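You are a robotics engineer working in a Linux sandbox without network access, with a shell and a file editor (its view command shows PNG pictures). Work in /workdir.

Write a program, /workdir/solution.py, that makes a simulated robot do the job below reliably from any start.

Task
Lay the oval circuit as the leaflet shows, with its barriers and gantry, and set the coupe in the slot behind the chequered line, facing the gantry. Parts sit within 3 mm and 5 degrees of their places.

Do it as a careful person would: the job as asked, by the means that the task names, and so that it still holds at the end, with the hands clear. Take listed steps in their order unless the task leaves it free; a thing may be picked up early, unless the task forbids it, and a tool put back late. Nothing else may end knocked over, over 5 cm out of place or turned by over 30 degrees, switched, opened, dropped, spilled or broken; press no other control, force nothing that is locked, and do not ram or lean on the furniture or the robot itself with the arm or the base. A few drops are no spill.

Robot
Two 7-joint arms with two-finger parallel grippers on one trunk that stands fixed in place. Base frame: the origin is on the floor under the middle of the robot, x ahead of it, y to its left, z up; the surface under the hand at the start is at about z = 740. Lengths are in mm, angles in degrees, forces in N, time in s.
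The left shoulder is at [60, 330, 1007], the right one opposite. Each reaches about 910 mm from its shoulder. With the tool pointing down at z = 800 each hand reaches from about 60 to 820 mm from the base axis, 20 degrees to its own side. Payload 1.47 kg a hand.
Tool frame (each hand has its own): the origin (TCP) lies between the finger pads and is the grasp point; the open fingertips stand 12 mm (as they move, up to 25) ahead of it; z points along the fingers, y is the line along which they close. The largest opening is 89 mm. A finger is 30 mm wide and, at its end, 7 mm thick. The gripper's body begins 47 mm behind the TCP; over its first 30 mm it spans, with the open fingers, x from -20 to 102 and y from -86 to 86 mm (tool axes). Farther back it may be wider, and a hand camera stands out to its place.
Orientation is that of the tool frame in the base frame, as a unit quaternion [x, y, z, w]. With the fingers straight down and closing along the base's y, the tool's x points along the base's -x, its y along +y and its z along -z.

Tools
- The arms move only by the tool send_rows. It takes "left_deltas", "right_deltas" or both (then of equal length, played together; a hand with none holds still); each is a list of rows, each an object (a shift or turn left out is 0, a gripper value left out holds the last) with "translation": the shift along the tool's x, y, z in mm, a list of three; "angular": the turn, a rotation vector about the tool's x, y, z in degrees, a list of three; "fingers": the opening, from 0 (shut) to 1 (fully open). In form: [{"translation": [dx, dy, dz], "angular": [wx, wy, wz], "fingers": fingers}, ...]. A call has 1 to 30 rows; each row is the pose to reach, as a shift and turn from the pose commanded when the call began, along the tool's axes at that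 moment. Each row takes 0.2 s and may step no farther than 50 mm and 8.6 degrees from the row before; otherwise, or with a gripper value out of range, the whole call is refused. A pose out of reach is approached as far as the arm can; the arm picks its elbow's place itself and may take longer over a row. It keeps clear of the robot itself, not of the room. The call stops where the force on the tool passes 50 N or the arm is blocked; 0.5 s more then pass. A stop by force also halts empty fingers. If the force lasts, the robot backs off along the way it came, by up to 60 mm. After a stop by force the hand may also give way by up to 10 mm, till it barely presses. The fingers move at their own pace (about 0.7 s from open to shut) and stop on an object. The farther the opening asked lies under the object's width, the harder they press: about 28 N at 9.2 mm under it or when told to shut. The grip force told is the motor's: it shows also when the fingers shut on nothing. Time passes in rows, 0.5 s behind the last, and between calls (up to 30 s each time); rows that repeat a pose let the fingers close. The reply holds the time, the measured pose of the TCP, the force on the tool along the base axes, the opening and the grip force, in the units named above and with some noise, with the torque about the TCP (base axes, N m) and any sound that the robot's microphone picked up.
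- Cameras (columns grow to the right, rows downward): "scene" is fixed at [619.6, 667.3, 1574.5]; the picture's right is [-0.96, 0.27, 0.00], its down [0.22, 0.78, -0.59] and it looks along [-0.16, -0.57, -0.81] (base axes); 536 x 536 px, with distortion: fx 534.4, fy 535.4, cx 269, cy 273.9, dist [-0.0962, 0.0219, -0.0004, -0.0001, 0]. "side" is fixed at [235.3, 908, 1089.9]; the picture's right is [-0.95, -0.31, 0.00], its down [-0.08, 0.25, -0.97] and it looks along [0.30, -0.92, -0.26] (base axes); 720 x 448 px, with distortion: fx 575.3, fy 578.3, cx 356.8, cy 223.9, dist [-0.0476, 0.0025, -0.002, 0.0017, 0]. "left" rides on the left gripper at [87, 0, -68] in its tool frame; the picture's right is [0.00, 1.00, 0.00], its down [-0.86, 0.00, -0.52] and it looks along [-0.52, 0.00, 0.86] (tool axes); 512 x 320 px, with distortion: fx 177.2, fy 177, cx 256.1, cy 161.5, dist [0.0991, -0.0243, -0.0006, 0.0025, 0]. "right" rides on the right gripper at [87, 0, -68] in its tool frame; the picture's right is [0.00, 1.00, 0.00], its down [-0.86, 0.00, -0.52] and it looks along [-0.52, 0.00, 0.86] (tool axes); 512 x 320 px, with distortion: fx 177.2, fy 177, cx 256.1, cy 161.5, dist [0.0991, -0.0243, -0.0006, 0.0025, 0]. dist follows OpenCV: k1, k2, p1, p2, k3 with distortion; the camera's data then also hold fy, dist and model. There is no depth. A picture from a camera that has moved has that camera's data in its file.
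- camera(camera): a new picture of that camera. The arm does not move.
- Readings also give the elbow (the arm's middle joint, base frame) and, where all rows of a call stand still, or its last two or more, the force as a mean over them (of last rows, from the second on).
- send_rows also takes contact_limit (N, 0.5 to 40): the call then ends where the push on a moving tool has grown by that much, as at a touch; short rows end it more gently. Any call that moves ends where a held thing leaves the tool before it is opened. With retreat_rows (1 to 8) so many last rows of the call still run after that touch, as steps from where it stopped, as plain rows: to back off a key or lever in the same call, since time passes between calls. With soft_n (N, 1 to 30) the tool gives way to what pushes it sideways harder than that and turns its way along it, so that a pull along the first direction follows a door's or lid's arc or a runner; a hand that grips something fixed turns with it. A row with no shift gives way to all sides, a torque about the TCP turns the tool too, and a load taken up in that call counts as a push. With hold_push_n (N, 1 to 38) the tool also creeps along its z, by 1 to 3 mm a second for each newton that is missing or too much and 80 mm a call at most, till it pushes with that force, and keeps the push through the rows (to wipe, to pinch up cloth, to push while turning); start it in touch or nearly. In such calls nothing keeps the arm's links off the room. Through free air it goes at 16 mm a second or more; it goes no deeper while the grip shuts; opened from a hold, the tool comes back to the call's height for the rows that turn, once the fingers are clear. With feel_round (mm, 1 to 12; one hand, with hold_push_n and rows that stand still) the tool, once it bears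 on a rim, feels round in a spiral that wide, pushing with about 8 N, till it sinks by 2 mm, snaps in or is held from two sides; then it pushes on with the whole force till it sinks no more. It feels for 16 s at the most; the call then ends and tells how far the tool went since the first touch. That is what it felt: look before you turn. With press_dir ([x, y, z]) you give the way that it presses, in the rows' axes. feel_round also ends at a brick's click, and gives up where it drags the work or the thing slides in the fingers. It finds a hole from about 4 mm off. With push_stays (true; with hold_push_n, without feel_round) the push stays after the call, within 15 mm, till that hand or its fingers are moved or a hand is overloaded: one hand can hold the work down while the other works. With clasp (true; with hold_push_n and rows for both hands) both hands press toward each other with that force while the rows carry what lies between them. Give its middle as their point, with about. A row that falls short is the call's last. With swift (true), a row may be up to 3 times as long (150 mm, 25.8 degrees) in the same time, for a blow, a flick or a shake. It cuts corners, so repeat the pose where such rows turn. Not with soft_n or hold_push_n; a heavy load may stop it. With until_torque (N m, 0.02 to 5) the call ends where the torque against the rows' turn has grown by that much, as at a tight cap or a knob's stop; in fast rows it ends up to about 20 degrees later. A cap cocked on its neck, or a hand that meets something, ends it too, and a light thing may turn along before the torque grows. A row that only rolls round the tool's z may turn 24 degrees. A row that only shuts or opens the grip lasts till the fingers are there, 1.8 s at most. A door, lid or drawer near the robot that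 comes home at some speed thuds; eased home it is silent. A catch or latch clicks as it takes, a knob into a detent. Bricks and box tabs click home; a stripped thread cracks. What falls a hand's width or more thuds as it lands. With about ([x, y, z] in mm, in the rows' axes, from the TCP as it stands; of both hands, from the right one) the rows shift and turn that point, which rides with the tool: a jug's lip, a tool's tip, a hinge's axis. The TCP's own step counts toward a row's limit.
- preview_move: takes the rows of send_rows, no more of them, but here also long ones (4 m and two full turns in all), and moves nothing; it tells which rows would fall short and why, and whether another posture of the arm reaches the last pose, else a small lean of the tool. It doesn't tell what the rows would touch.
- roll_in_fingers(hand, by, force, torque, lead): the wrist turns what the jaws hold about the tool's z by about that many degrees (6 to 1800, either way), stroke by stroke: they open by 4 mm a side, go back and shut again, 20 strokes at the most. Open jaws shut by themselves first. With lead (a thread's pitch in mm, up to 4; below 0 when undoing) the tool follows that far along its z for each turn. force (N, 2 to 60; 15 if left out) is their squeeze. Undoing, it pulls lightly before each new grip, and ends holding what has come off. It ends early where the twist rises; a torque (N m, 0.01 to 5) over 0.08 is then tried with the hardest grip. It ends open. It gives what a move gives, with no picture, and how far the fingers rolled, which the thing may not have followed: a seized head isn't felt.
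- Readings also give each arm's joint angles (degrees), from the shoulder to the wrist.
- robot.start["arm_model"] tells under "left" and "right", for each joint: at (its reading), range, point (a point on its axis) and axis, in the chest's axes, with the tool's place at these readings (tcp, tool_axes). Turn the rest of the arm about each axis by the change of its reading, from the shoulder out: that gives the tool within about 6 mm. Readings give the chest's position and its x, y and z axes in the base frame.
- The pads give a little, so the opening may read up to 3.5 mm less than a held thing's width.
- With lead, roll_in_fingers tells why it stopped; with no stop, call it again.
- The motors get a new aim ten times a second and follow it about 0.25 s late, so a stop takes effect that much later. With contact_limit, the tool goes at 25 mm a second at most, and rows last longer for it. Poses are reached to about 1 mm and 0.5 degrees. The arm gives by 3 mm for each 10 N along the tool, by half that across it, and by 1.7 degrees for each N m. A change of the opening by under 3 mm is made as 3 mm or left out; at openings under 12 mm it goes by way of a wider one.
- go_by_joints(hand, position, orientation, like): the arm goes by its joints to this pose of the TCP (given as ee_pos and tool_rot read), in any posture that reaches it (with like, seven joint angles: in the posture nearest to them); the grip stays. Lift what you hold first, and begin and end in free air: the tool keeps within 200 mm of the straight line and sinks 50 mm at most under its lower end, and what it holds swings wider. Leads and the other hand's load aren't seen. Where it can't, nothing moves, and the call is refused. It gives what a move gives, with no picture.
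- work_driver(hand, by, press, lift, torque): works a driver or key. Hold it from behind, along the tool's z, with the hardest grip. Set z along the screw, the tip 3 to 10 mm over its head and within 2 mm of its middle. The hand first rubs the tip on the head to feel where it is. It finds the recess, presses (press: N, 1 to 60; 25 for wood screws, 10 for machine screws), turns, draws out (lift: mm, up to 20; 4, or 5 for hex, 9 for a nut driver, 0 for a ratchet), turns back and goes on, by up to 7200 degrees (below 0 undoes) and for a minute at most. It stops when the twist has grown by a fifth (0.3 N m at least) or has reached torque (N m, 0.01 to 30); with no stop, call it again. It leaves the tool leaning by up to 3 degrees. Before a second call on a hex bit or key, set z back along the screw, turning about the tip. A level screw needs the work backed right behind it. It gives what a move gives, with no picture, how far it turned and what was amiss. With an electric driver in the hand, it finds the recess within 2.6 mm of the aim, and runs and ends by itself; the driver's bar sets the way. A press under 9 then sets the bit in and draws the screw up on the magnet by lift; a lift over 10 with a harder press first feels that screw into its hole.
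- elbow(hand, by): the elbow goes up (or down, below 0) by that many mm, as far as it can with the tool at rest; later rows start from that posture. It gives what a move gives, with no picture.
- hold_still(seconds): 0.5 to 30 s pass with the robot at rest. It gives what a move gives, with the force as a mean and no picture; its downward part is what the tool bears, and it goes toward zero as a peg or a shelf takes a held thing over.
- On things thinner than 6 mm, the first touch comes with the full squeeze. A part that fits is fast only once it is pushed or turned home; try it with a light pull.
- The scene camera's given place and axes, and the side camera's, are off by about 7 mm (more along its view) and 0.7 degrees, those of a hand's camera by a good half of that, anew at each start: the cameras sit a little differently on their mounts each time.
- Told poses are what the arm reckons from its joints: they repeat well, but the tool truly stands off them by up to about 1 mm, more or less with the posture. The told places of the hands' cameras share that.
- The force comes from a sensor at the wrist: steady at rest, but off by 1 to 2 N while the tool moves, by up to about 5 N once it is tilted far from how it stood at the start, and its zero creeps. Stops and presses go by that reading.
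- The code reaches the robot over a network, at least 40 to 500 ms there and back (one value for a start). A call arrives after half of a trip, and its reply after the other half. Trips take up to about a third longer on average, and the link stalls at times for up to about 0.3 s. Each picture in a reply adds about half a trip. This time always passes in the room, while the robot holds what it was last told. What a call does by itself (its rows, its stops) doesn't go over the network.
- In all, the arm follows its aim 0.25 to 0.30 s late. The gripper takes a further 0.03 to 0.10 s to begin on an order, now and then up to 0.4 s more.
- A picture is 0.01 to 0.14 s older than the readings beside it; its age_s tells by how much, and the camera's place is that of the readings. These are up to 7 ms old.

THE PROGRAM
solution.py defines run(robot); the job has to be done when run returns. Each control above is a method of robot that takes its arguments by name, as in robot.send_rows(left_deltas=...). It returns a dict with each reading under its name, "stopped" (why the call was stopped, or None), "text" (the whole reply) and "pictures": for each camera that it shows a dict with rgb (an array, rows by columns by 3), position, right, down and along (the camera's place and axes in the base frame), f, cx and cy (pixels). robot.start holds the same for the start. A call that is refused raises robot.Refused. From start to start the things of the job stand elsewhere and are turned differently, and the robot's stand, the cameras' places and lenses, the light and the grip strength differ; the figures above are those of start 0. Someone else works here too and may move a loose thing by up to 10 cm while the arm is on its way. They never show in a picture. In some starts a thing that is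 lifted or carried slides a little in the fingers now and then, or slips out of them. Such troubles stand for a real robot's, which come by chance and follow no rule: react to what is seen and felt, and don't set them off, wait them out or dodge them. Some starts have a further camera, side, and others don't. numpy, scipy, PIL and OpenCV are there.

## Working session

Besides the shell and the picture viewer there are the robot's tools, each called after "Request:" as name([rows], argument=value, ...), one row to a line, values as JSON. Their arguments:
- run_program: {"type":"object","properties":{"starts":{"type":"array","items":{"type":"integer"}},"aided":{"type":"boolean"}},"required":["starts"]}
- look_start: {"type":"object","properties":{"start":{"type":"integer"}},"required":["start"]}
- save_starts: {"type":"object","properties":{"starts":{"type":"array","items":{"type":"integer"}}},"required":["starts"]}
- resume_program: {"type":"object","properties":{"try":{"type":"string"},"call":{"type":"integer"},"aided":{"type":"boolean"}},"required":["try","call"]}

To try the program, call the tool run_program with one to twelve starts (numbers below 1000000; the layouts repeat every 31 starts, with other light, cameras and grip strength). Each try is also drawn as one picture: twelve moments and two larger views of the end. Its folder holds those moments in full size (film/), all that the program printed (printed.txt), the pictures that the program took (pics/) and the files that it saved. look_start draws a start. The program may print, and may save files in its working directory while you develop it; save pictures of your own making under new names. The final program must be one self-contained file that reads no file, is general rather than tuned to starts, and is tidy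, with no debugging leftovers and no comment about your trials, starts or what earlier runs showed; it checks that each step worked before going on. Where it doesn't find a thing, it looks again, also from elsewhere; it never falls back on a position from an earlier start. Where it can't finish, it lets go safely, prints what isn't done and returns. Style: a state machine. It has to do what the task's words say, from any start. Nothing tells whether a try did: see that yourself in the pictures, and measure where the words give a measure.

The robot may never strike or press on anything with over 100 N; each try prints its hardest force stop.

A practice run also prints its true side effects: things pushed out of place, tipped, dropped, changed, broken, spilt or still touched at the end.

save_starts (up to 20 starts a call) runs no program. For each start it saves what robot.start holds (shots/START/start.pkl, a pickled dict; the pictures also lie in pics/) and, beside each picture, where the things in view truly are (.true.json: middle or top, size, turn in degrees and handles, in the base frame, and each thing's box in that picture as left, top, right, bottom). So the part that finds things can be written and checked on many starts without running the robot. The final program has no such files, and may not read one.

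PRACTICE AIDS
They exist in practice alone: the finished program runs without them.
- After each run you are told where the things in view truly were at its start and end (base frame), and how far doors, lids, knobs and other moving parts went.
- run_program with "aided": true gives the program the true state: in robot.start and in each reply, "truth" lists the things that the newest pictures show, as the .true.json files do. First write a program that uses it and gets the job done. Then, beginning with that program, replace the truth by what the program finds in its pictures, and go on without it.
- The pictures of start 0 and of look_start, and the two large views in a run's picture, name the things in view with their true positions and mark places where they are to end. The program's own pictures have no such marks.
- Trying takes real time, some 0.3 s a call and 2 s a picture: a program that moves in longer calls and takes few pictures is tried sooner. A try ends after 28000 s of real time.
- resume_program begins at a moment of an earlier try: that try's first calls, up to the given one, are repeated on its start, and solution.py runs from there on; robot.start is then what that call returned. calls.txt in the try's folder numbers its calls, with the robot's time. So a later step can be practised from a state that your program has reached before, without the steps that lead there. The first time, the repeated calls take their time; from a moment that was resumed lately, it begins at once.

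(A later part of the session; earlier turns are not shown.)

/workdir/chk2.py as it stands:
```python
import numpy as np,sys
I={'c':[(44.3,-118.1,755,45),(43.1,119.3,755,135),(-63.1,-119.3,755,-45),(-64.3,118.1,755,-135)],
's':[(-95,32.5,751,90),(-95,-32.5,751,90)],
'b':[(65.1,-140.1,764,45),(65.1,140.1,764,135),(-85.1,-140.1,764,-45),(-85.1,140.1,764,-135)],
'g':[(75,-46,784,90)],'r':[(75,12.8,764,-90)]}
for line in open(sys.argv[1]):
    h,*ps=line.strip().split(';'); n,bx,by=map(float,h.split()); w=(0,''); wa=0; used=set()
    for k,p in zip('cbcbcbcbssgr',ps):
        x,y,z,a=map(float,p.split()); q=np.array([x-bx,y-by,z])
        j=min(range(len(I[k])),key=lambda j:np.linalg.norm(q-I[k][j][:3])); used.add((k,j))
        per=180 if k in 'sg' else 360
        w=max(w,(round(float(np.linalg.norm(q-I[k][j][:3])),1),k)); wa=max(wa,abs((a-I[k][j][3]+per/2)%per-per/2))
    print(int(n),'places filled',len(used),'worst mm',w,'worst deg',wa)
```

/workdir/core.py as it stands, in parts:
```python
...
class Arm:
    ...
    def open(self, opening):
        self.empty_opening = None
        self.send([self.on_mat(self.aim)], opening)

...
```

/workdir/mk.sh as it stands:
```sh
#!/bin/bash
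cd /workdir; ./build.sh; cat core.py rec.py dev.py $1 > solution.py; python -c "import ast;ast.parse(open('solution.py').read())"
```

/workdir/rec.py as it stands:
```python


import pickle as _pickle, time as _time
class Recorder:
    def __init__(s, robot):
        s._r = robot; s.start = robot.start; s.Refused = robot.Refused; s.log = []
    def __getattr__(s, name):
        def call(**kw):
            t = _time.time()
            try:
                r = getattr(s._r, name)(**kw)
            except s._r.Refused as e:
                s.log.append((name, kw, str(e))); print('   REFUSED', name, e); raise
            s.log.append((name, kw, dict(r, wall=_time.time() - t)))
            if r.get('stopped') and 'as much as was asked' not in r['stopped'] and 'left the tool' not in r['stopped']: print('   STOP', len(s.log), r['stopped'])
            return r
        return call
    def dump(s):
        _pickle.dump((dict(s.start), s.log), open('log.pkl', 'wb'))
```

Request:
run_program(starts=[249,250,251,252,253,254,255,256,257,258,259,260], aided=false)

```text
start 249: the program ran to its end; ended at 584 s after 329 calls; force stops 0; side effects: none; picture: runs/029_start249/film.png
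truly, at the start (base frame, mm): curved track piece middle [475.0, -341.0, 755.0], turned -90.0 degrees; crash barrier middle [731.0, -215.0, 754.0], turned -90.0 degrees; curved track piece middle [499.0, 121.0, 755.0], turned 167.0 degrees; crash barrier middle [730.0, 165.0, 754.0], turned -90.0 degrees; curved track piece middle [571.0, -341.0, 755.0], turned -90.0 degrees; crash barrier middle [731.0, -360.0, 754.0], turned -90.0 degrees; curved track piece middle [529.0, 267.0, 755.0], turned 19.0 degrees; crash barrier middle [739.0, 305.0, 754.0], turned 100.0 degrees; short track piece middle [665.0, 230.0, 751.0], turned -90.0 degrees; short track piece middle [553.0, -96.0, 751.0], turned 168.0 degrees; start gantry middle [665.0, 340.0, 774.0], turned 0.0 degrees; racing coupe middle [652.0, -349.0, 758.0], turned -116.0 degrees; circuit work board middle [590.0, -25.0, 745.0], turned -90.0 degrees; terminal track middle [682.0, -25.0, 758.0], turned -90.0 degrees
truly, at the end (base frame, mm): curved track piece middle [527.0, 94.0, 755.0], turned -134.0 degrees; crash barrier middle [655.0, -164.0, 764.0], turned 46.0 degrees; curved track piece middle [634.0, -142.0, 755.0], turned 45.0 degrees; crash barrier middle [506.0, 116.0, 764.0], turned -134.0 degrees; curved track piece middle [528.0, -144.0, 755.0], turned -45.0 degrees; crash barrier middle [506.0, -165.0, 764.0], turned -45.0 degrees; curved track piece middle [633.0, 95.0, 755.0], turned 135.0 degrees; crash barrier middle [656.0, 116.0, 764.0], turned 134.0 degrees; short track piece middle [495.0, -58.0, 751.0], turned -90.0 degrees; short track piece middle [496.0, 7.0, 751.0], turned -90.0 degrees; start gantry middle [665.0, -70.0, 784.0], turned -90.0 degrees; racing coupe middle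 [666.0, -13.0, 764.0], turned -89.0 degrees
The circuit is laid and the coupe is in its slot.

start 250: the program ran to its end; ended at 599 s after 344 calls; force stops 0; side effects: none; picture: runs/029_start250/film.png
truly, at the start (base frame, mm): curved track piece middle [453.0, -147.0, 755.0], turned 135.0 degrees; crash barrier middle [670.0, -67.0, 754.0], turned 89.0 degrees; curved track piece middle [387.0, 400.0, 755.0], turned 87.0 degrees; crash barrier middle [680.0, 265.0, 754.0], turned -90.0 degrees; curved track piece middle [441.0, 47.0, 755.0], turned -77.0 degrees; crash barrier middle [670.0, -322.0, 754.0], turned 91.0 degrees; curved track piece middle [532.0, 261.0, 755.0], turned 87.0 degrees; crash barrier middle [682.0, 481.0, 754.0], turned 127.0 degrees; short track piece middle [538.0, 422.0, 751.0], turned -19.0 degrees; short track piece middle [596.0, -93.0, 751.0], turned 174.0 degrees; start gantry middle [615.0, 440.0, 774.0], turned 0.0 degrees; racing coupe middle [602.0, -340.0, 757.0], turned 50.0 degrees; circuit work board middle [540.0, 75.0, 745.0], turned -90.0 degrees; terminal track middle [632.0, 75.0, 758.0], turned -90.0 degrees
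truly, at the end (base frame, mm): curved track piece middle [584.0, -42.0, 755.0], turned 45.0 degrees; crash barrier middle [456.0, -65.0, 764.0], turned -45.0 degrees; curved track piece middle [474.0, 191.0, 755.0], turned -135.0 degrees; crash barrier middle [604.0, 215.0, 764.0], turned 136.0 degrees; curved track piece middle [478.0, -44.0, 755.0], turned -45.0 degrees; crash barrier middle [606.0, -65.0, 764.0], turned 45.0 degrees; curved track piece middle [582.0, 194.0, 755.0], turned 136.0 degrees; crash barrier middle [453.0, 213.0, 764.0], turned -135.0 degrees; short track piece middle [444.0, 106.0, 751.0], turned -90.0 degrees; short track piece middle [445.0, 42.0, 751.0], turned -90.0 degrees; start gantry middle [615.0, 30.0, 784.0], turned -90.0 degrees; racing coupe middle [615.0, 88.0, 764.0], turned -90.0 degrees
The circuit is laid and the coupe is in its slot.

start 251: the program ran to its end; ended at 547 s after 375 calls; force stops 0; side effects: none; picture: runs/029_start251/film.png
truly, at the start (base frame, mm): curved track piece middle [416.0, -323.0, 755.0], turned 92.0 degrees; crash barrier middle [668.0, -326.0, 754.0], turned 13.0 degrees; curved track piece middle [465.0, -8.0, 755.0], turned -56.0 degrees; crash barrier middle [680.0, 115.0, 754.0], turned -90.0 degrees; curved track piece middle [521.0, -391.0, 755.0], turned -90.0 degrees; crash barrier middle [681.0, -410.0, 754.0], turned -90.0 degrees; curved track piece middle [433.0, 349.0, 755.0], turned 117.0 degrees; crash barrier middle [675.0, 314.0, 754.0], turned 121.0 degrees; short track piece middle [406.0, 138.0, 751.0], turned 104.0 degrees; short track piece middle [595.0, -229.0, 751.0], turned -62.0 degrees; start gantry middle [596.0, 265.0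, 774.0], turned -149.0 degrees; racing coupe middle [615.0, -430.0, 761.0], turned -130.0 degrees; circuit work board middle [540.0, -75.0, 745.0], turned -90.0 degrees; terminal track middle [632.0, -75.0, 758.0], turned -90.0 degrees; circuit leaflet middle [827.0, 43.0, 873.0], turned -93.0 degrees
truly, at the end (base frame, mm): curved track piece middle [477.0, 43.0, 755.0], turned -135.0 degrees; crash barrier middle [606.0, -214.0, 764.0], turned 45.0 degrees; curved track piece middle [584.0, -192.0, 755.0], turned 45.0 degrees; crash barrier middle [456.0, 65.0, 764.0], turned -135.0 degrees; curved track piece middle [478.0, -193.0, 755.0], turned -45.0 degrees; crash barrier middle [456.0, -214.0, 764.0], turned -45.0 degrees; curved track piece middle [583.0, 44.0, 755.0], turned 134.0 degrees; crash barrier middle [606.0, 65.0, 764.0], turned 134.0 degrees; short track piece middle [445.0, -42.0, 751.0], turned 90.0 degrees; short track piece middle [446.0, -107.0, 751.0], turned -90.0 degrees; start gantry middle [615.0, -121.0, 784.0], turned -90.0 degrees; racing coupe middle [614.0, -63.0, 764.0], turned -90.0 degrees; circuit work board middle [540.0, -75.0, 745.0], turned -90.0 degrees; terminal track middle [632.0, -75.0, 758.0], turned -90.0 degrees
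A short straight slipped out of the fingers.
A gantry slipped out of the fingers.
A coupe slipped out of the fingers.
The circuit is laid and the coupe is in its slot.

start 252: the program ran to its end; ended at 618 s after 353 calls; force stops 0; side effects: none; picture: runs/029_start252/film.png
truly, at the start (base frame, mm): curved track piece middle [475.0, -291.0, 755.0], turned -90.0 degrees; crash barrier middle [731.0, -165.0, 754.0], turned -90.0 degrees; curved track piece middle [475.0, 339.0, 755.0], turned -90.0 degrees; crash barrier middle [726.0, 180.0, 754.0], turned -94.0 degrees; curved track piece middle [564.0, -219.0, 755.0], turned 92.0 degrees; crash barrier middle [731.0, -310.0, 754.0], turned -90.0 degrees; curved track piece middle [571.0, 339.0, 755.0], turned -90.0 degrees; crash barrier middle [730.0, 360.0, 754.0], turned -90.0 degrees; short track piece middle [505.0, 177.0, 751.0], turned 140.0 degrees; short track piece middle [482.0, -13.0, 751.0], turned 52.0 degrees; start gantry middle [671.0, 408.0, 774.0], turned 103.0 degrees; racing coupe middle [665.0, -341.0, 759.0], turned -90.0 degrees; circuit work board middle [590.0, 25.0, 745.0], turned -90.0 degrees; terminal track middle [682.0, 25.0, 758.0], turned -90.0 degrees
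truly, at the end (base frame, mm): curved track piece middle [528.0, -93.0, 755.0], turned -45.0 degrees; crash barrier middle [506.0, -114.0, 764.0], turned -45.0 degrees; curved track piece middle [526.0, 143.0, 755.0], turned -135.0 degrees; crash barrier middle [656.0, 165.0, 764.0], turned 135.0 degrees; curved track piece middle [634.0, -92.0, 755.0], turned 45.0 degrees; crash barrier middle [655.0, -115.0, 764.0], turned 45.0 degrees; curved track piece middle [633.0, 144.0, 755.0], turned 135.0 degrees; crash barrier middle [506.0, 166.0, 764.0], turned -135.0 degrees; short track piece middle [495.0, 57.0, 751.0], turned 90.0 degrees; short track piece middle [495.0, -7.0, 751.0], turned 90.0 degrees; start gantry middle [666.0, -20.0, 784.0], turned 90.0 degrees; racing coupe middle [665.0, 39.0, 764.0], turned -90.0 degrees
The circuit is laid and the coupe is in its slot.

start 253: the program ran to its end; ended at 699 s after 355 calls; force stops 0; side effects: none; picture: runs/029_start253/film.png
truly, at the start (base frame, mm): curved track piece middle [340.0, -315.0, 755.0], turned 86.0 degrees; crash barrier middle [631.0, -115.0, 754.0], turned -90.0 degrees; curved track piece middle [342.0, 482.0, 755.0], turned -83.0 degrees; crash barrier middle [630.0, 265.0, 754.0], turned -90.0 degrees; curved track piece middle [448.0, -347.0, 755.0], turned -104.0 degrees; crash barrier middle [631.0, -260.0, 754.0], turned -90.0 degrees; curved track piece middle [502.0, 490.0, 755.0], turned -91.0 degrees; crash barrier middle [634.0, 457.0, 754.0], turned 71.0 degrees; short track piece middle [518.0, 213.0, 751.0], turned -159.0 degrees; short track piece middle [559.0, -123.0, 751.0], turned -173.0 degrees; start gantry middle [565.0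, 440.0, 774.0], turned 0.0 degrees; racing coupe middle [565.0, -291.0, 759.0], turned -90.0 degrees; circuit work board middle [490.0, 75.0, 745.0], turned -90.0 degrees; terminal track middle [582.0, 75.0, 758.0], turned -90.0 degrees
truly, at the end (base frame, mm): curved track piece middle [535.0, -42.0, 755.0], turned 45.0 degrees; crash barrier middle [556.0, -64.0, 764.0], turned 45.0 degrees; curved track piece middle [426.0, 194.0, 755.0], turned -135.0 degrees; crash barrier middle [555.0, 216.0, 764.0], turned 135.0 degrees; curved track piece middle [428.0, -43.0, 755.0], turned -45.0 degrees; crash barrier middle [405.0, -64.0, 764.0], turned -45.0 degrees; curved track piece middle [533.0, 194.0, 755.0], turned 135.0 degrees; crash barrier middle [405.0, 216.0, 764.0], turned -135.0 degrees; short track piece middle [395.0, 108.0, 751.0], turned -90.0 degrees; short track piece middle [395.0, 43.0, 751.0], turned -90.0 degrees; start gantry middle [565.0, 29.0, 784.0], turned -90.0 degrees; racing coupe middle [565.0, 87.0, 764.0], turned -90.0 degrees
The circuit is laid and the coupe is in its slot.

start 254: the program ran to its end; ended at 692 s after 360 calls; force stops 0; side effects: none; picture: runs/029_start254/film.png
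truly, at the start (base frame, mm): curved track piece middle [429.0, -206.0, 755.0], turned 176.0 degrees; crash barrier middle [631.0, -215.0, 754.0], turned -90.0 degrees; curved track piece middle [373.0, 266.0, 755.0], turned 85.0 degrees; crash barrier middle [630.0, 165.0, 754.0], turned -90.0 degrees; curved track piece middle [435.0, -384.0, 755.0], turned -2.0 degrees; crash barrier middle [628.0, -389.0, 754.0], turned 68.0 degrees; curved track piece middle [543.0, 186.0, 755.0], turned -79.0 degrees; crash barrier middle [630.0, 310.0, 754.0], turned -90.0 degrees; short track piece middle [371.0, 126.0, 751.0], turned -8.0 degrees; short track piece middle [400.0, -67.0, 751.0], turned 99.0 degrees; start gantry middle [565.0, 340.0, 774.0], turned 0.0 degrees; racing coupe middle [565.0, -391.0, 759.0], turned -90.0 degrees; circuit work board middle [490.0, -25.0, 745.0], turned -90.0 degrees; terminal track middle [582.0, -25.0, 758.0], turned -90.0 degrees; circuit leaflet middle [790.0, -43.0, 873.0], turned -88.0 degrees
truly, at the end (base frame, mm): curved track piece middle [534.0, -143.0, 755.0], turned 45.0 degrees; crash barrier middle [406.0, -164.0, 764.0], turned -45.0 degrees; curved track piece middle [426.0, 93.0, 755.0], turned -135.0 degrees; crash barrier middle [555.0, 115.0, 764.0], turned 135.0 degrees; curved track piece middle [428.0, -143.0, 755.0], turned -45.0 degrees; crash barrier middle [555.0, -165.0, 764.0], turned 45.0 degrees; curved track piece middle [533.0, 94.0, 755.0], turned 135.0 degrees; crash barrier middle [405.0, 115.0, 764.0], turned -135.0 degrees; short track piece middle [395.0, -57.0, 751.0], turned -89.0 degrees; short track piece middle [395.0, 8.0, 751.0], turned 90.0 degrees; start gantry middle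 [565.0, -72.0, 784.0], turned 90.0 degrees; racing coupe middle [565.0, -14.0, 764.0], turned -90.0 degrees; circuit work board middle [490.0, -25.0, 745.0], turned -90.0 degrees
The circuit is laid and the coupe is in its slot.

start 255: the program ran to its end; ended at 657 s after 384 calls; force stops 0; side effects: none; picture: runs/029_start255/film.png
truly, at the start (base frame, mm): curved track piece middle [445.0, -356.0, 755.0], turned -115.0 degrees; crash barrier middle [667.0, -72.0, 754.0], turned -59.0 degrees; curved track piece middle [417.0, 440.0, 755.0], turned 88.0 degrees; crash barrier middle [680.0, 265.0, 754.0], turned -90.0 degrees; curved track piece middle [481.0, -26.0, 755.0], turned 106.0 degrees; crash barrier middle [681.0, -260.0, 754.0], turned -90.0 degrees; curved track piece middle [482.0, 182.0, 755.0], turned 117.0 degrees; crash barrier middle [689.0, 465.0, 754.0], turned -158.0 degrees; short track piece middle [545.0, 402.0, 751.0], turned -159.0 degrees; short track piece middle [585.0, -174.0, 751.0], turned -178.0 degrees; start gantry middle [615.0, 440.0, 774.0], turned 0.0 degrees; racing coupe middle [615.0, -291.0, 759.0], turned -90.0 degrees; circuit work board middle [540.0, 75.0, 745.0], turned -90.0 degrees; terminal track middle [632.0, 75.0, 758.0], turned -90.0 degrees
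truly, at the end (base frame, mm): curved track piece middle [478.0, -43.0, 755.0], turned -45.0 degrees; crash barrier middle [606.0, -64.0, 764.0], turned 45.0 degrees; curved track piece middle [476.0, 193.0, 755.0], turned -135.0 degrees; crash barrier middle [606.0, 215.0, 764.0], turned 135.0 degrees; curved track piece middle [584.0, -42.0, 755.0], turned 45.0 degrees; crash barrier middle [456.0, -64.0, 764.0], turned -45.0 degrees; curved track piece middle [584.0, 194.0, 755.0], turned 135.0 degrees; crash barrier middle [455.0, 215.0, 764.0], turned -135.0 degrees; short track piece middle [445.0, 107.0, 751.0], turned -90.0 degrees; short track piece middle [445.0, 43.0, 751.0], turned -90.0 degrees; start gantry middle [615.0, 30.0, 784.0], turned -91.0 degrees; racing coupe middle [615.0, 88.0, 764.0], turned -89.0 degrees
Setback with a coupe: it did not go in
The circuit is laid and the coupe is in its slot.

start 256: the program ran to its end; ended at 669 s after 368 calls; force stops 0; side effects: none; picture: runs/029_start256/film.png
truly, at the start (base frame, mm): curved track piece middle [475.0, -241.0, 755.0], turned -90.0 degrees; crash barrier middle [731.0, -115.0, 754.0], turned -90.0 degrees; curved track piece middle [445.0, 314.0, 755.0], turned 102.0 degrees; crash barrier middle [731.0, 265.0, 754.0], turned -90.0 degrees; curved track piece middle [571.0, -241.0, 755.0], turned -90.0 degrees; crash barrier middle [751.0, -302.0, 753.0], turned -37.0 degrees; curved track piece middle [571.0, 389.0, 755.0], turned -90.0 degrees; crash barrier middle [731.0, 410.0, 754.0], turned -90.0 degrees; short track piece middle [529.0, 143.0, 751.0], turned 176.0 degrees; short track piece middle [484.0, -44.0, 751.0], turned 50.0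 degrees; start gantry middle [665.0, 440.0, 774.0], turned 0.0 degrees; racing coupe middle [665.0, -291.0, 759.0], turned -90.0 degrees; circuit work board middle [590.0, 75.0, 745.0], turned -90.0 degrees; terminal track middle [682.0, 75.0, 758.0], turned -90.0 degrees
truly, at the end (base frame, mm): curved track piece middle [528.0, -45.0, 755.0], turned -45.0 degrees; crash barrier middle [655.0, -65.0, 764.0], turned 46.0 degrees; curved track piece middle [632.0, 193.0, 755.0], turned 135.0 degrees; crash barrier middle [655.0, 215.0, 764.0], turned 135.0 degrees; curved track piece middle [634.0, -43.0, 755.0], turned 45.0 degrees; crash barrier middle [505.0, 214.0, 764.0], turned -135.0 degrees; curved track piece middle [526.0, 192.0, 755.0], turned -135.0 degrees; crash barrier middle [505.0, -67.0, 764.0], turned -45.0 degrees; short track piece middle [495.0, 107.0, 751.0], turned -90.0 degrees; short track piece middle [495.0, 42.0, 751.0], turned 90.0 degrees; start gantry middle [665.0, 29.0, 784.0], turned -90.0 degrees; racing coupe middle [666.0, 88.0, 764.0], turned -90.0 degrees
The circuit is laid and the coupe is in its slot.

start 257: the program ran to its end; ended at 733 s after 415 calls; force stops 0; side effects: none; picture: runs/029_start257/film.png
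truly, at the start (base frame, mm): curved track piece middle [444.0, -122.0, 755.0], turned -66.0 degrees; crash barrier middle [708.0, -79.0, 754.0], turned 134.0 degrees; curved track piece middle [450.0, 445.0, 755.0], turned 93.0 degrees; crash barrier middle [731.0, 265.0, 754.0], turned -90.0 degrees; curved track piece middle [571.0, -241.0, 755.0], turned -90.0 degrees; crash barrier middle [731.0, -260.0, 754.0], turned -90.0 degrees; curved track piece middle [582.0, 484.0, 755.0], turned 97.0 degrees; crash barrier middle [731.0, 410.0, 754.0], turned -90.0 degrees; short track piece middle [521.0, 27.0, 751.0], turned 117.0 degrees; short track piece middle [665.0, -180.0, 751.0], turned -90.0 degrees; start gantry middle [679.0, 375.0, 774.0], turned 79.0 degrees; racing coupe middle [665.0, -291.0, 759.0], turned -90.0 degrees; circuit work board middle [590.0, 75.0, 745.0], turned -90.0 degrees
truly, at the end (base frame, mm): curved track piece middle [634.0, -42.0, 755.0], turned 45.0 degrees; crash barrier middle [655.0, -64.0, 764.0], turned 45.0 degrees; curved track piece middle [527.0, 193.0, 755.0], turned -135.0 degrees; crash barrier middle [656.0, 215.0, 764.0], turned 135.0 degrees; curved track piece middle [527.0, -43.0, 755.0], turned -45.0 degrees; crash barrier middle [504.0, -64.0, 764.0], turned -45.0 degrees; curved track piece middle [633.0, 194.0, 755.0], turned 135.0 degrees; crash barrier middle [506.0, 215.0, 764.0], turned -135.0 degrees; short track piece middle [495.0, 43.0, 751.0], turned -90.0 degrees; short track piece middle [495.0, 108.0, 751.0], turned -90.0 degrees; start gantry middle [666.0, 29.0, 784.0], turned 90.0 degrees; racing coupe middle [666.0, 88.0, 764.0], turned -90.0 degrees
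Setback with a coupe: it did not go in
The circuit is laid and the coupe is in its slot.

start 258: the program ran to its end; ended at 664 s after 339 calls; force stops 0; side effects: none; picture: runs/029_start258/film.png
truly, at the start (base frame, mm): curved track piece middle [558.0, 30.0, 755.0], turned 171.0 degrees; crash barrier middle [781.0, -65.0, 754.0], turned -90.0 degrees; curved track piece middle [573.0, 302.0, 755.0], turned -175.0 degrees; crash barrier middle [780.0, 315.0, 754.0], turned -90.0 degrees; curved track piece middle [675.0, -136.0, 755.0], turned 3.0 degrees; crash barrier middle [770.0, -242.0, 754.0], turned 100.0 degrees; curved track piece middle [502.0, 498.0, 755.0], turned -58.0 degrees; crash barrier middle [780.0, 460.0, 754.0], turned -90.0 degrees; short track piece middle [637.0, 171.0, 751.0], turned 103.0 degrees; short track piece middle [539.0, -296.0, 751.0], turned 93.0 degrees; start gantry middle [715.0, 490.0, 774.0], turned 0.0 degrees; racing coupe middle [697.0, -289.0, 757.0], turned -106.0 degrees; circuit work board middle [640.0, 125.0, 745.0], turned -90.0 degrees; terminal track middle [732.0, 125.0, 758.0], turned -90.0 degrees
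truly, at the end (base frame, mm): curved track piece middle [684.0, 8.0, 755.0], turned 45.0 degrees; crash barrier middle [555.0, -15.0, 764.0], turned -45.0 degrees; curved track piece middle [683.0, 244.0, 755.0], turned 135.0 degrees; crash barrier middle [706.0, 264.0, 764.0], turned 135.0 degrees; curved track piece middle [577.0, 6.0, 755.0], turned -45.0 degrees; crash barrier middle [704.0, -15.0, 764.0], turned 45.0 degrees; curved track piece middle [576.0, 243.0, 755.0], turned -135.0 degrees; crash barrier middle [555.0, 265.0, 764.0], turned -136.0 degrees; short track piece middle [545.0, 157.0, 751.0], turned 90.0 degrees; short track piece middle [545.0, 92.0, 751.0], turned 90.0 degrees; start gantry middle [715.0, 78.0, 784.0], turned -90.0 degrees; racing coupe middle [715.0, 138.0, 764.0], turned -90.0 degrees
The circuit is laid and the coupe is in its slot.

start 259: the program ran to its end; ended at 546 s after 349 calls; force stops 0; side effects: none; picture: runs/029_start259/film.png
truly, at the start (base frame, mm): curved track piece middle [375.0, -187.0, 755.0], turned -91.0 degrees; crash barrier middle [631.0, -165.0, 754.0], turned -90.0 degrees; curved track piece middle [475.0, 116.0, 755.0], turned -81.0 degrees; crash barrier middle [612.0, 233.0, 754.0], turned -123.0 degrees; curved track piece middle [471.0, -291.0, 755.0], turned -90.0 degrees; crash barrier middle [615.0, -332.0, 754.0], turned 90.0 degrees; curved track piece middle [471.0, 339.0, 755.0], turned -90.0 degrees; crash barrier middle [630.0, 360.0, 754.0], turned -90.0 degrees; short track piece middle [341.0, 382.0, 751.0], turned 93.0 degrees; short track piece middle [516.0, -135.0, 751.0], turned -72.0 degrees; start gantry middle [551.0, 355.0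, 774.0], turned 99.0 degrees; racing coupe middle [565.0, -341.0, 759.0], turned -90.0 degrees; circuit work board middle [490.0, 25.0, 745.0], turned -90.0 degrees; terminal track middle [582.0, 25.0, 758.0], turned -90.0 degrees; circuit leaflet middle [792.0, 69.0, 873.0], turned -85.0 degrees
truly, at the end (base frame, mm): curved track piece middle [534.0, -93.0, 755.0], turned 45.0 degrees; crash barrier middle [405.0, -114.0, 764.0], turned -45.0 degrees; curved track piece middle [533.0, 144.0, 755.0], turned 135.0 degrees; crash barrier middle [557.0, 165.0, 764.0], turned 135.0 degrees; curved track piece middle [428.0, -93.0, 755.0], turned -45.0 degrees; crash barrier middle [555.0, -115.0, 764.0], turned 45.0 degrees; curved track piece middle [427.0, 143.0, 755.0], turned -135.0 degrees; crash barrier middle [405.0, 166.0, 764.0], turned -135.0 degrees; short track piece middle [395.0, 58.0, 751.0], turned 90.0 degrees; short track piece middle [396.0, -7.0, 751.0], turned -90.0 degrees; start gantry middle [566.0, -20.0, 784.0], turned 90.0 degrees; racing coupe middle [566.0, 38.0, 764.0], turned -90.0 degrees
The circuit is laid and the coupe is in its slot.

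start 260: the program ran to its end; ended at 531 s after 345 calls; force stops 0; side effects: none; picture: runs/029_start260/film.png
truly, at the start (base frame, mm): curved track piece middle [440.0, -185.0, 755.0], turned -104.0 degrees; crash barrier middle [729.0, -21.0, 754.0], turned -73.0 degrees; curved track piece middle [525.0, 253.0, 755.0], turned -52.0 degrees; crash barrier middle [730.0, 315.0, 754.0], turned -90.0 degrees; curved track piece middle [605.0, -69.0, 755.0], turned 4.0 degrees; crash barrier middle [741.0, -274.0, 754.0], turned -105.0 degrees; curved track piece middle [571.0, 439.0, 755.0], turned -90.0 degrees; crash barrier middle [742.0, 443.0, 754.0], turned -49.0 degrees; short track piece middle [465.0, 503.0, 751.0], turned 149.0 degrees; short track piece middle [551.0, 111.0, 751.0], turned 88.0 degrees; start gantry middle [665.0, 490.0, 774.0], turned 0.0 degrees; racing coupe middle [671.0, -228.0, 759.0], turned 6.0 degrees; circuit work board middle [590.0, 125.0, 745.0], turned -90.0 degrees; terminal track middle [682.0, 125.0, 758.0], turned -90.0 degrees
truly, at the end (base frame, mm): curved track piece middle [527.0, 7.0, 755.0], turned -45.0 degrees; crash barrier middle [505.0, 264.0, 764.0], turned -135.0 degrees; curved track piece middle [633.0, 244.0, 755.0], turned 135.0 degrees; crash barrier middle [655.0, 265.0, 764.0], turned 135.0 degrees; curved track piece middle [634.0, 8.0, 755.0], turned 45.0 degrees; crash barrier middle [655.0, -14.0, 764.0], turned 45.0 degrees; curved track piece middle [526.0, 242.0, 755.0], turned -135.0 degrees; crash barrier middle [505.0, -15.0, 764.0], turned -45.0 degrees; short track piece middle [495.0, 157.0, 751.0], turned 90.0 degrees; short track piece middle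 [495.0, 93.0, 751.0], turned 90.0 degrees; start gantry middle [665.0, 79.0, 784.0], turned -90.0 degrees; racing coupe middle [665.0, 137.0, 764.0], turned -90.0 degrees
A short straight slipped out of the fingers.
The circuit is laid and the coupe is in its slot.
```

```bash
cd /workdir; cat > e29.txt <<'E'
249 590 -25;527 94 755 -134;655 -164 764 46;634 -142 755 45;506 116 764 -134;528 -144 755 -45;506 -165 764 -45;633 95 755 135;656 116 764 134;495 -58 751 -90;496 7 751 -90;665 -70 784 -90;666 -13 764 -89
250 540 75;584 -42 755 45;456 -65 764 -45;474 191 755 -135;604 215 764 136;478 -44 755 -45;606 -65 764 45;582 194 755 136;453 213 764 -135;444 106 751 -90;445 42 751 -90;615 30 784 -90;615 88 764 -90
251 540 -75;477 43 755 -135;606 -214 764 45;584 -192 755 45;456 65 764 -135;478 -193 755 -45;456 -214 764 -45;583 44 755 134;606 65 764 134;445 -42 751 90;446 -107 751 -90;615 -121 784 -90;614 -63 764 -90
252 590 25;528 -93 755 -45;506 -114 764 -45;526 143 755 -135;656 165 764 135;634 -92 755 45;655 -115 764 45;633 144 755 135;506 166 764 -135;495 57 751 90;495 -7 751 90;666 -20 784 90;665 39 764 -90
253 490 75;535 -42 755 45;556 -64 764 45;426 194 755 -135;555 216 764 135;428 -43 755 -45;405 -64 764 -45;533 194 755 135;405 216 764 -135;395 108 751 -90;395 43 751 -90;565 29 784 -90;565 87 764 -90
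254 490 -25;534 -143 755 45;406 -164 764 -45;426 93 755 -135;555 115 764 135;428 -143 755 -45;555 -165 764 45;533 94 755 135;405 115 764 -135;395 -57 751 -89;395 8 751 90;565 -72 784 90;565 -14 764 -90
255 540 75;478 -43 755 -45;606 -64 764 45;476 193 755 -135;606 215 764 135;584 -42 755 45;456 -64 764 -45;584 194 755 135;455 215 764 -135;445 107 751 -90;445 43 751 -90;615 30 784 -91;615 88 764 -89
256 590 75;528 -45 755 -45;655 -65 764 46;632 193 755 135;655 215 764 135;634 -43 755 45;505 214 764 -135;526 192 755 -135;505 -67 764 -45;495 107 751 -90;495 42 751 90;665 29 784 -90;666 88 764 -90
257 590 75;634 -42 755 45;655 -64 764 45;527 193 755 -135;656 215 764 135;527 -43 755 -45;504 -64 764 -45;633 194 755 135;506 215 764 -135;495 43 751 -90;495 108 751 -90;666 29 784 90;666 88 764 -90
258 640 125;684 8 755 45;555 -15 764 -45;683 244 755 135;706 264 764 135;577 6 755 -45;704 -15 764 45;576 243 755 -135;555 265 764 -136;545 157 751 90;545 92 751 90;715 78 784 -90;715 138 764 -90
259 490 25;534 -93 755 45;405 -114 764 -45;533 144 755 135;557 165 764 135;428 -93 755 -45;555 -115 764 45;427 143 755 -135;405 166 764 -135;395 58 751 90;396 -7 751 -90;566 -20 784 90;566 38 764 -90
260 590 125;527 7 755 -45;505 264 764 -135;633 244 755 135;655 265 764 135;634 8 755 45;655 -14 764 45;526 242 755 -135;505 -15 764 -45;495 157 751 90;495 93 751 90;665 79 784 -90;665 137 764 -90
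E
python chk2.py e29.txt; tail -45 runs/029_start250/calls.txt | cut -c1-150
```

```text
249 places filled 12 worst mm (1.6, 'c') worst deg 1.0
250 places filled 12 worst mm (2.8, 'b') worst deg 1.0
251 places filled 12 worst mm (1.7, 'c') worst deg 1.0
252 places filled 12 worst mm (1.7, 'c') worst deg 0
253 places filled 12 worst mm (1.7, 'c') worst deg 0
254 places filled 12 worst mm (1.8, 'r') worst deg 1.0
255 places filled 12 worst mm (1.7, 'c') worst deg 1.0
256 places filled 12 worst mm (1.9, 'b') worst deg 1.0
257 places filled 12 worst mm (1.4, 'b') worst deg 0
258 places filled 12 worst mm (1.4, 'b') worst deg 1.0
259 places filled 12 worst mm (1.9, 'b') worst deg 0
260 places filled 12 worst mm (1.3, 'c') worst deg 0
300 513.5 s send_rows
301 514.9 s send_rows
302 516.2 s send_rows
303 516.5 s camera
304 519.7 s send_rows
305 520.0 s camera
306 525.2 s go_by_joints
307 529.1 s go_by_joints
308 529.3 s camera
309 532.6 s send_rows
310 532.9 s camera
311 535.0 s send_rows
312 536.8 s send_rows
313 538.2 s send_rows
314 538.4 s camera
315 544.7 s send_rows
316 547.0 s send_rows
317 547.3 s camera
318 552.9 s send_rows
319 553.1 s camera
320 555.6 s send_rows
321 556.6 s send_rows
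322 557.8 s send_rows
323 559.4 s send_rows
324 560.5 s send_rows
325 562.1 s send_rows
326 563.3 s send_rows
327 564.7 s send_rows
328 564.9 s camera
329 568.2 s send_rows
330 568.4 s camera
331 572.4 s go_by_joints
332 572.6 s camera
333 575.2 s go_by_joints
334 575.4 s camera
335 578.0 s go_by_joints
336 578.2 s camera
337 580.8 s go_by_joints
338 581.0 s camera
339 584.4 s go_by_joints
340 586.3 s go_by_joints
341 586.5 s camera
342 589.1 s go_by_joints
343 589.3 s camera
344 598.7 s go_by_joints
```

```bash
cd /workdir; cp -r src src_old7; ./mk.sh; cat sm.py; cat dev.py | head -80; grep -h "ends " runs/027_start*/trace.txt
```

```text
"""summary of runs: python sm.py 014"""
import sys,glob,pickle,re,numpy as np
IDEAL={'curved track piece':[(44.3,-118.1,755,45),(43.1,119.3,755,135),(-63.1,-119.3,755,-45),(-64.3,118.1,755,-135)],
'short track piece':[(-95,-32.5,751,90),(-95,32.5,751,90)],
'crash barrier':[(65.1,-140.1,764,45),(65.1,140.1,764,135),(-85.1,-140.1,764,-45),(-85.1,140.1,764,-135)],
'start gantry':[(75,-46,784,-90)],'racing coupe':[(75,12.8,764,-90)],'terminal track':[(92,0,758,-90)]}
def end_state(log,start):
    board=None
    for r in [start]+[r for _,_,r in log if isinstance(r,dict)]:
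        for t in r.get('truth') or []:
            if t['name']=='circuit work board': board=t['centre']
        if board: break
    if not board: return 'no truth'
    T=[t for n,kw,r in [e for e in log if e[0]=='camera'][-6:] for t in r['truth']]
    out=[]
    for name,pl in IDEAL.items():
        for x,y,z,yaw in pl:
            c=[t for t in T if t['name']==name][::-1]
            if not c: out.append((99,name)); continue
            t=min(c,key=lambda t:round(np.hypot(t['centre'][0]-board[0]-x,t['centre'][1]-board[1]-y)/20))
            d=np.linalg.norm(np.array(t['centre'])-[board[0]+x,board[1]+y,z]); m=180 if name in('short track piece','start gantry') else 360
            a=abs((t['yaw']-yaw+m/2)%m-m/2)
            out.append((max(d,a*0.6,t['tilt']*1.0),'%s d%.1f a%.0f t%s'%(name.split()[0]+name.split()[1][:2],d,a,t['tilt'])))
    out.sort(reverse=True)
    return ('OK  ' if out[0][0]<2.5 else 'BAD ')+'; '.join(o[1] for o in out[:2])
for d in sorted(glob.glob('runs/%s_start*'%sys.argv[1]),key=lambda d:int(d.split('start')[1])):
    try: start,log=pickle.load(open(d+'/log.pkl','rb')); tr=open(d+'/trace.txt').read()
    except Exception as e: print(d,e); continue
    c=lambda p:len(re.findall(p,tr))
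    print(d.split('start')[1],'calls',len(log),'appr',c('== '),'pecks',c('peck '),'slip',c('recover'),'lose',c('LOSE'),'setb',c('SETBACK'),'retry',c(' retry'),'divert',c(' divert'),'amiss',c('AMISS'),'|',end_state(log,start))

DEBUG = False
_out = []
def six(T):
    return np.r_[T[:3, 3], Rotation.from_matrix(T[:3, :3]).as_euler('ZYX', degrees=True)]
def _f(x):
    if isinstance(x, np.ndarray): return '[' + ' '.join('%.1f' % v if abs(v) >= 9.95 else '%.2f' % v for v in x.ravel()) + ']'
    return '%.2f' % x if isinstance(x, (float, np.floating)) else str(x)
def note(*a):
    _out.append('    ' + ' '.join(_f(x) for x in a))
def trace(job, state):
    n = len(job.robot.log); _state[0] = state.__name__
    s = '%d %s' % (n, state.__name__)
    if state.__name__ == 'approach':
        p = job.plan
        s = '== ' + s + ' %s %s at %s -> %s lean %.0f open %.0f' % (p.arm.name, p.part.model.name, _f(six(p.part.pose)), p.place.name if p.place else _f(six(p.target)[[0, 1, 3]]), tilt_of(p.grip.entry @ DOWN), p.opening)
    _out.append(s)
_searches = []
_search = search
def search(model, count, views, known, area, hints=(), disproved=()):
    t = _time.process_time()
    found = _search(model, count, views, known, area, hints, disproved)
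    _searches.append(dict(call=len(_robot[0].log), model=model.name, count=count, views=[(v.tag, v.pose) for v in views], known=[(p.model.name, p.pose) for p in known], area=np.packbits(area), hints=hints, found=[p.pose for p in found]))
    if len(views) != 8 or len(found) < count: note('search', model.name, count, len(views), '%.0fs' % (_time.process_time() - t), *[six(p.pose) for p in found])
    return found
_robot = []
_picture = Arm.picture
def _tagged(self):
    v = _picture(self); v.tag = (len(_robot[0].log), self.name, self.mount, self.opening, self.calibrated); return v
Arm.picture = _tagged
_records = []
def _snap(job, kind, part, views, **more):
    _records.append(dict(kind=kind, call=len(_robot[0].log), part=job.parts.index(part), parts=[(p.model.name, p.pose, p.place.name if p.place else None) for p in job.parts],
                         views=[(v.tag, v.pose) for v in views], mat=job.arms[0].mat, **more))
_examine = Job.examine
def _ex(self, part, views):
    _snap(self, 'examine', part, views, state=_state[0]); return _examine(self, part, views)
Job.examine = _ex
_hosts = Job.measure_hosts
def _mh(self, place, view):
    for host in self.hosts(place): _snap(self, 'host', host, [view], state=_state[0])
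    if self.plan.arm.loaded: _snap(self, 'load', self.plan.part, [view], state=_state[0], tool=self.plan.arm.pose)
    return _hosts(self, place, view)
Job.measure_hosts = _mh
_state = ['']
def run(robot):
    robot = Recorder(robot); _robot.append(robot)
    try:
        (DevJob if 'DevJob' in globals() else Job)(robot).run()
    finally:
        robot.dump()
        _pickle.dump(_records, open('records.pkl', 'wb'))
        _pickle.dump(_searches, open('searches.pkl', 'wb'))
        open('trace.txt', 'w').write('\n'.join(_out) + '\n')
    ends [0.57 0.30] [0.48 0.11]
    ends [0.44 0.17] [1.14 0.57]
    ends [-0.86 -0.55] [0.15 -0.41]
    ends [0.37 0.24] [-0.06 -0.07]
    ends [0.26 0.11] [0.72 -0.67]
    ends [0.70 -0.57] [0.34 -0.22]
    ends [0.92 0.25] [0.75 0.25]
    ends [0.22 0.50] [0.98 0.60]
    ends [0.65 -0.84] [0.21 -0.67]
    ends [0.13 0.13] [0.75 0.45]
    ends [0.50 0.08] [0.27 -0.29]
    ends [-0.21 0.97] [0.90 0.24]
```

Request:
run_program(starts=[250], aided=true)

```text
start 250: the program ran to its end; ended at 599 s after 345 calls; force stops 0; side effects: none; picture: runs/030_start250/film.png
truly, at the start (base frame, mm): curved track piece middle [453.0, -147.0, 755.0], turned 135.0 degrees; crash barrier middle [670.0, -67.0, 754.0], turned 89.0 degrees; curved track piece middle [387.0, 400.0, 755.0], turned 87.0 degrees; crash barrier middle [680.0, 265.0, 754.0], turned -90.0 degrees; curved track piece middle [441.0, 47.0, 755.0], turned -77.0 degrees; crash barrier middle [670.0, -322.0, 754.0], turned 91.0 degrees; curved track piece middle [532.0, 261.0, 755.0], turned 87.0 degrees; crash barrier middle [682.0, 481.0, 754.0], turned 127.0 degrees; short track piece middle [538.0, 422.0, 751.0], turned -19.0 degrees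; short track piece middle [596.0, -93.0, 751.0], turned 174.0 degrees; start gantry middle [615.0, 440.0, 774.0], turned 0.0 degrees; racing coupe middle [602.0, -340.0, 757.0], turned 50.0 degrees; circuit work board middle [540.0, 75.0, 745.0], turned -90.0 degrees; terminal track middle [632.0, 75.0, 758.0], turned -90.0 degrees
truly, at the end (base frame, mm): curved track piece middle [584.0, -42.0, 755.0], turned 45.0 degrees; crash barrier middle [455.0, -64.0, 764.0], turned -45.0 degrees; curved track piece middle [477.0, 194.0, 755.0], turned -135.0 degrees; crash barrier middle [606.0, 215.0, 764.0], turned 134.0 degrees; curved track piece middle [478.0, -43.0, 755.0], turned -45.0 degrees; crash barrier middle [605.0, -64.0, 764.0], turned 45.0 degrees; curved track piece middle [583.0, 194.0, 755.0], turned 134.0 degrees; crash barrier middle [456.0, 216.0, 764.0], turned -134.0 degrees; short track piece middle [445.0, 108.0, 751.0], turned -90.0 degrees; short track piece middle [446.0, 44.0, 751.0], turned 90.0 degrees; start gantry middle [616.0, 29.0, 784.0], turned -90.0 degrees; racing coupe middle [615.0, 87.0, 764.0], turned -90.0 degrees
The circuit is laid and the coupe is in its slot.
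```

```bash
cd /workdir; cat ex9.py rec.py; cat rp.py | head -40; python sm.py 030; grep -n "host \|seat\|ends\|examine\|==" runs/030_start250/trace.txt | cut -c1-170 | head -60
```

```text
class DevJob(Job):
    faked = False
    def finish(self):
        if not self.faked and not self.open_places():
            self.faked = True
            rng = np.random.default_rng(int(abs(self.robot.start['left_ee_pos'][0]) * 10))
            side = rng.choice([1, -1]); a = rng.uniform(0, 6.28); r = rng.uniform(3, 6)
            d = r * np.array([np.cos(a), np.sin(a)])
            apex = self.terminal.place.pose @ frame(side * 150, -85, yaw=90*side)
            note('FAKE', side, d)
            self.stray_end = lambda: (frame(*d) @ apex, -d)
            self.straighten()
            del self.stray_end
            self.inspections = 0
            return self.inspect
        return Job.finish(self)


import pickle as _pickle, time as _time
class Recorder:
    def __init__(s, robot):
        s._r = robot; s.start = robot.start; s.Refused = robot.Refused; s.log = []
    def __getattr__(s, name):
        def call(**kw):
            t = _time.time()
            try:
                r = getattr(s._r, name)(**kw)
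            except s._r.Refused as e:
                s.log.append((name, kw, str(e))); print('   REFUSED', name, e); raise
            s.log.append((name, kw, dict(r, wall=_time.time() - t)))
            if r.get('stopped') and 'as much as was asked' not in r['stopped'] and 'left the tool' not in r['stopped']: print('   STOP', len(s.log), r['stopped'])
            return r
        return call
    def dump(s):
        _pickle.dump((dict(s.start), s.log), open('log.pkl', 'wb'))
from off import *
def replay(f,nsurvey=8):
    """all views of a run, located as the program does: list of (call number, view, truth)"""
    R=Replay(f)
    arms=[Arm(R,n) for n in('left','right')]
    mat=find_mat([View(p) for p in R.start['pictures'].values()], NOMINAL_MAT, 240, range(-12, 13, 3))
    for a in arms:a.mat=mat
    views=[];out=[]
    for i,(name,kw,r) in enumerate(R.log):
        if not isinstance(r,dict): continue
        if name=='camera':
            if kw['camera'] not in('left','right'): continue
            a=arms[kw['camera']=='right']; R.camera=lambda camera:r
            if len(views)<nsurvey:
                v=a.picture()
                if not views:
                    shift=find_mat([v],np.eye(4),45,[0]); v.pose=inverse(shift)@v.pose
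                v.doubt=locate_camera(v,(8.0,1.5),(14,8,4,2,1.5,1.5))
                views.append(v); calibrate(arms,views)
            else: v=a.look()
            v.tool=a.pose; v.opening=a.opening; v.truth=r.get('truth')
            out.append((i+1,v))
        else:
            for a in arms:
                if a.name+'_ee_pos' in r: a.note(r)
    for _,v in out: v.arm=v.arm.name
    return arms,out
def cached(run):
    import os
    c=f'runs/{run}/views.pkl'
    if not os.path.exists(c):
        arms,out=replay(f'runs/{run}/log.pkl'); pickle.dump((arms[0].mat,out),open(c,'wb'))
    return pickle.load(open(c,'rb'))
if __name__=='__main__':
    for r in sys.argv[1:]: m,o=cached(r); print(r,m[:3,3],[i for i,_ in o])
250 calls 345 appr 13 pecks 16 slip 0 lose 0 setb 0 retry 0 divert 0 amiss 0 | OK  shorttr d1.8 a0 t0; curvedtr d1.7 a0 t0
17:== 18 approach right short straight at [56.1 -167.9 -0.00 174.2 -0.00 -0.00] -> [50.0 -225.0 0.00] lean 0 open 74
21:    examine short straight 0.91 7626 [56.2 -167.9 -0.00 174.1 0.00 0.00] [-0.11 0.08 0.00 0.00 0.00 -0.03]
29:    examine short straight 0.92 7616 [50.1 -225.3 0.00 0.31 0.00 0.00] [0.13 -0.42 0.00 0.00 0.00 0.12]
31:== 35 approach right curve at [-78.8 -215.8 0.00 134.5 -0.00 0.00] -> far right curve lean 0 open 76
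34:    examine curve 0.94 15859 [-78.9 -215.8 -0.01 134.5 -0.01 0.00] [0.06 0.09 -0.02 0.00 -0.00 0.03]
40:    host terminal track 0.84 11739 [0.10 0.06 0.06] [0.10 0.06 0.06]
43:    host terminal track 0.85 14792 [-0.03 -0.08 0.03] [0.07 -0.02 0.09]
46:    seat [0.12 -0.09 0.21 -0.13 -0.07 0.17] [-0.80 -1.10 1.80] False
49:    examine curve 0.94 15296 [50.4 -124.6 0.01 45.1 -0.01 0.02] [0.19 0.09 0.01 0.02 -0.01 -0.11]
50:    host terminal track 0.86 11920 [0.01 0.12 -0.04] [0.07 0.10 0.05]
52:== 58 approach left curve at [2.20 184.4 -0.01 87.4 0.00 -0.00] -> far left curve lean 0 open 76
54:    examine curve 0.92 15963 [2.22 184.4 0.00 87.3 0.00 -0.00] [-0.05 -0.02 0.01 0.00 -0.00 -0.10]
60:    host terminal track 0.65 13958 [-0.16 -0.10 -0.08] [-0.08 0.00 -0.03]
63:    host terminal track 0.63 16706 [-0.13 0.05 0.02] [-0.22 0.05 -0.01]
66:    seat [-0.32 -0.24 0.11 0.01 0.03 -0.11] [0.10 -0.50 0.20] True
69:    examine curve 0.92 15425 [50.6 126.0 0.01 135.0 0.00 0.00] [0.48 -0.45 0.01 0.00 0.00 0.11]
70:    host terminal track 0.67 13188 [-0.22 -0.01 -0.04] [-0.44 0.05 -0.05]
72:== 81 approach left curve at [-108.9 -28.5 -0.01 -77.5 0.02 0.00] -> near right curve lean 0 open 76
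74:    examine curve 0.87 16392 [-108.9 -28.9 0.00 -77.5 0.00 0.01] [0.37 -0.04 0.01 0.00 -0.01 -0.05]
80:    host far right curve 0.91 20037 [-0.17 0.06 0.03] [0.13 0.06 0.09]
83:    host far right curve 0.91 21649 [0.14 -0.03 0.07] [0.27 0.03 0.15]
86:    seat [0.56 0.27 0.13 -0.09 -0.09 -0.16] [0.40 -0.30 0.50] True
89:    examine curve 0.92 15878 [-69.9 -124.7 0.00 -45.3 0.00 0.00] [-0.59 -0.10 0.00 0.00 0.00 -0.18]
90:    host far right curve 0.90 19800 [-0.30 -0.06 0.03] [-0.03 -0.03 0.18]
92:== 104 approach left curve at [-142.8 323.4 -0.00 86.5 0.00 0.00] -> near left curve lean 0 open 76
94:    examine curve 0.89 15933 [-142.9 323.2 0.00 86.6 -0.00 0.00] [-0.18 0.08 0.01 -0.00 -0.01 0.08]
100:    host far left curve 0.89 19513 [0.08 -0.03 0.11] [0.23 -0.73 0.11]
103:    host far left curve 0.89 20894 [-0.08 -0.01 -0.02] [0.15 -0.73 0.09]
106:    seat [0.63 0.48 0.03 0.08 -0.05 0.02] [-0.70 -0.20 -0.50] True
109:    examine curve 0.92 15628 [-69.7 124.7 0.00 -134.8 -0.00 0.00] [-0.34 0.21 0.00 0.00 -0.00 0.12]
110:    host far left curve 0.89 18823 [-0.32 0.43 0.25] [-0.17 -0.30 0.34]
112:== 128 approach right short straight at [50.1 -225.3 0.00 0.31 0.00 0.00] -> right short straight lean 0 open 74
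115:    examine short straight 0.91 7581 [50.0 -225.3 0.00 0.29 -0.00 -0.00] [-0.07 -0.02 -0.00 -0.00 -0.00 -0.02]
121:    host near right curve 0.89 15840 [0.08 -0.06 0.13] [0.05 0.11 -0.21]
124:    host near right curve 0.88 18865 [-0.10 -0.08 -0.01] [-0.05 0.03 -0.22]
127:    seat [0.26 -0.12 0.21 -0.05 0.09 -0.16] [0.70 0.20 0.60] True
130:    examine short straight 0.91 6882 [-94.7 -31.9 -0.00 -90.2 0.00 0.00] [-0.63 0.29 -0.00 0.00 0.00 0.00]
131:    host near right curve 0.91 14470 [0.07 0.07 0.01] [0.02 0.10 -0.21]
133:== 156 approach left short straight at [-1.58 347.4 0.02 160.6 -0.00 -0.01] -> left short straight lean 0 open 74
136:    examine short straight 0.89 7763 [-1.81 347.3 0.01 160.7 -0.00 -0.00] [0.18 0.17 -0.01 0.01 0.00 0.11]
142:    host near left curve 0.90 1339 [-0.02 0.24 -0.08] [0.27 0.93 0.07]
143:    host right short straight 0.93 10683 [0.21 -0.07 -0.04] [-0.16 0.11 -0.20]
146:    host near left curve 0.91 2264 [-0.08 0.01 -0.07] [0.21 0.70 0.08]
147:    host right short straight 0.92 13584 [0.02 0.03 0.05] [-0.14 0.14 -0.15]
153:    seat [-0.45 -0.21 0.31 0.41 0.16 0.26] [0.00 -0.10 -0.50] True
156:    examine short straight 0.90 5900 [-94.8 33.4 -0.00 -89.9 0.00 -0.00] [-0.14 0.36 -0.00 -0.00 0.00 -0.12]
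157:    host near left curve 0.91 3710 [-1.61 -1.02 -0.51] [-1.31 -0.33 -0.37]
158:    host right short straight 0.93 9598 [-0.55 0.42 0.23] [-0.69 0.56 0.07]
160:== 188 approach right barrier at [137.3 -396.5 0.00 91.3 -0.00 -0.00] -> far right barrier lean 0 open 21
163:    examine barrier 0.93 1417 [137.2 -396.7 -0.01 91.2 -0.00 -0.00] [-0.24 0.04 -0.01 -0.00 -0.00 -0.18]
169:    host far right curve 0.89 6978 [0.18 -0.07 -0.03] [0.15 -0.09 0.15]
172:    host far right curve 0.90 7965 [-0.07 -0.06 -0.05] [0.08 -0.15 0.11]
175:    seat [0.47 -0.16 0.08 0.26 0.09 0.31] [-0.10 -0.40 2.20] False
178:    examine barrier 0.88 1421 [70.6 -144.3 10.0 45.3 0.00 -0.00] [0.17 0.34 -0.00 -0.00 0.00 -0.01]
179:    host far right curve 0.88 6648 [0.05 0.17 0.11] [0.14 0.02 0.22]
181:== 212 approach left barrier at [133.2 190.1 -0.00 -89.9 -0.00 0.00] -> far left barrier lean 0 open 21
183:    examine barrier 0.91 1513 [133.2 190.3 0.00 -90.0 -0.00 0.00] [-0.18 -0.06 0.00 -0.00 0.00 -0.13]
189:    host far left curve 0.90 7438 [-0.10 -0.52 -0.94] [-0.27 -0.82 -0.60]
192:    host far left curve 0.91 8375 [0.05 -0.03 0.03] [-0.21 -0.86 -0.57]
195:    seat [-1.16 -0.62 0.13 0.17 -0.21 -0.52] [-0.10 0.10 0.40] True
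```

```bash
cd /workdir; ls runs/029_start250/pics | wc -l; ls runs/029_start250/pics | tail -8; head -c 700 runs/029_start250/pics/$(ls runs/029_start250/pics | grep json | tail -1); echo; python - <<'E'
import pickle
s,log=pickle.load(open('runs/030_start250/log.pkl','rb'))
t=[e for e in log if e[0]=='camera'][-1][2]['truth']
print(t[:3])
E
```

```text
222
379_right.json
379_right.png
381_right.json
381_right.png
384_left.json
384_left.png
386_left.json
386_left.png
{"position": [570.6, 252.5, 949.6], "right": [0.8816, -0.4719, 0.0005], "down": [-0.4035, -0.7532, 0.5195], "along": [-0.2448, -0.4582, -0.8545], "f": 177.2, "cx": 256.1, "cy": 161.5, "fy": 177.0, "dist": [0.0991, -0.0243, -0.0006, 0.0025, 0], "model": "radial", "age_s": 0.047}
[{'name': 'curved track piece', 'centre': [584.0, -42.0, 755.0], 'size': [161.0, 73.0, 18.0], 'yaw': 45.0, 'tilt': 0, 'foot_top_z': [746.0, 764.0]}, {'name': 'crash barrier', 'centre': [455.0, -64.0, 764.0], 'size': [94.0, 17.0, 16.0], 'yaw': -45.0, 'tilt': 0, 'foot_top_z': [756.0, 772.0]}, {'name': 'curved track piece', 'centre': [477.0, 194.0, 755.0], 'size': [161.0, 73.0, 18.0], 'yaw': -135.0, 'tilt': 0, 'foot_top_z': [746.0, 764.0]}]
```

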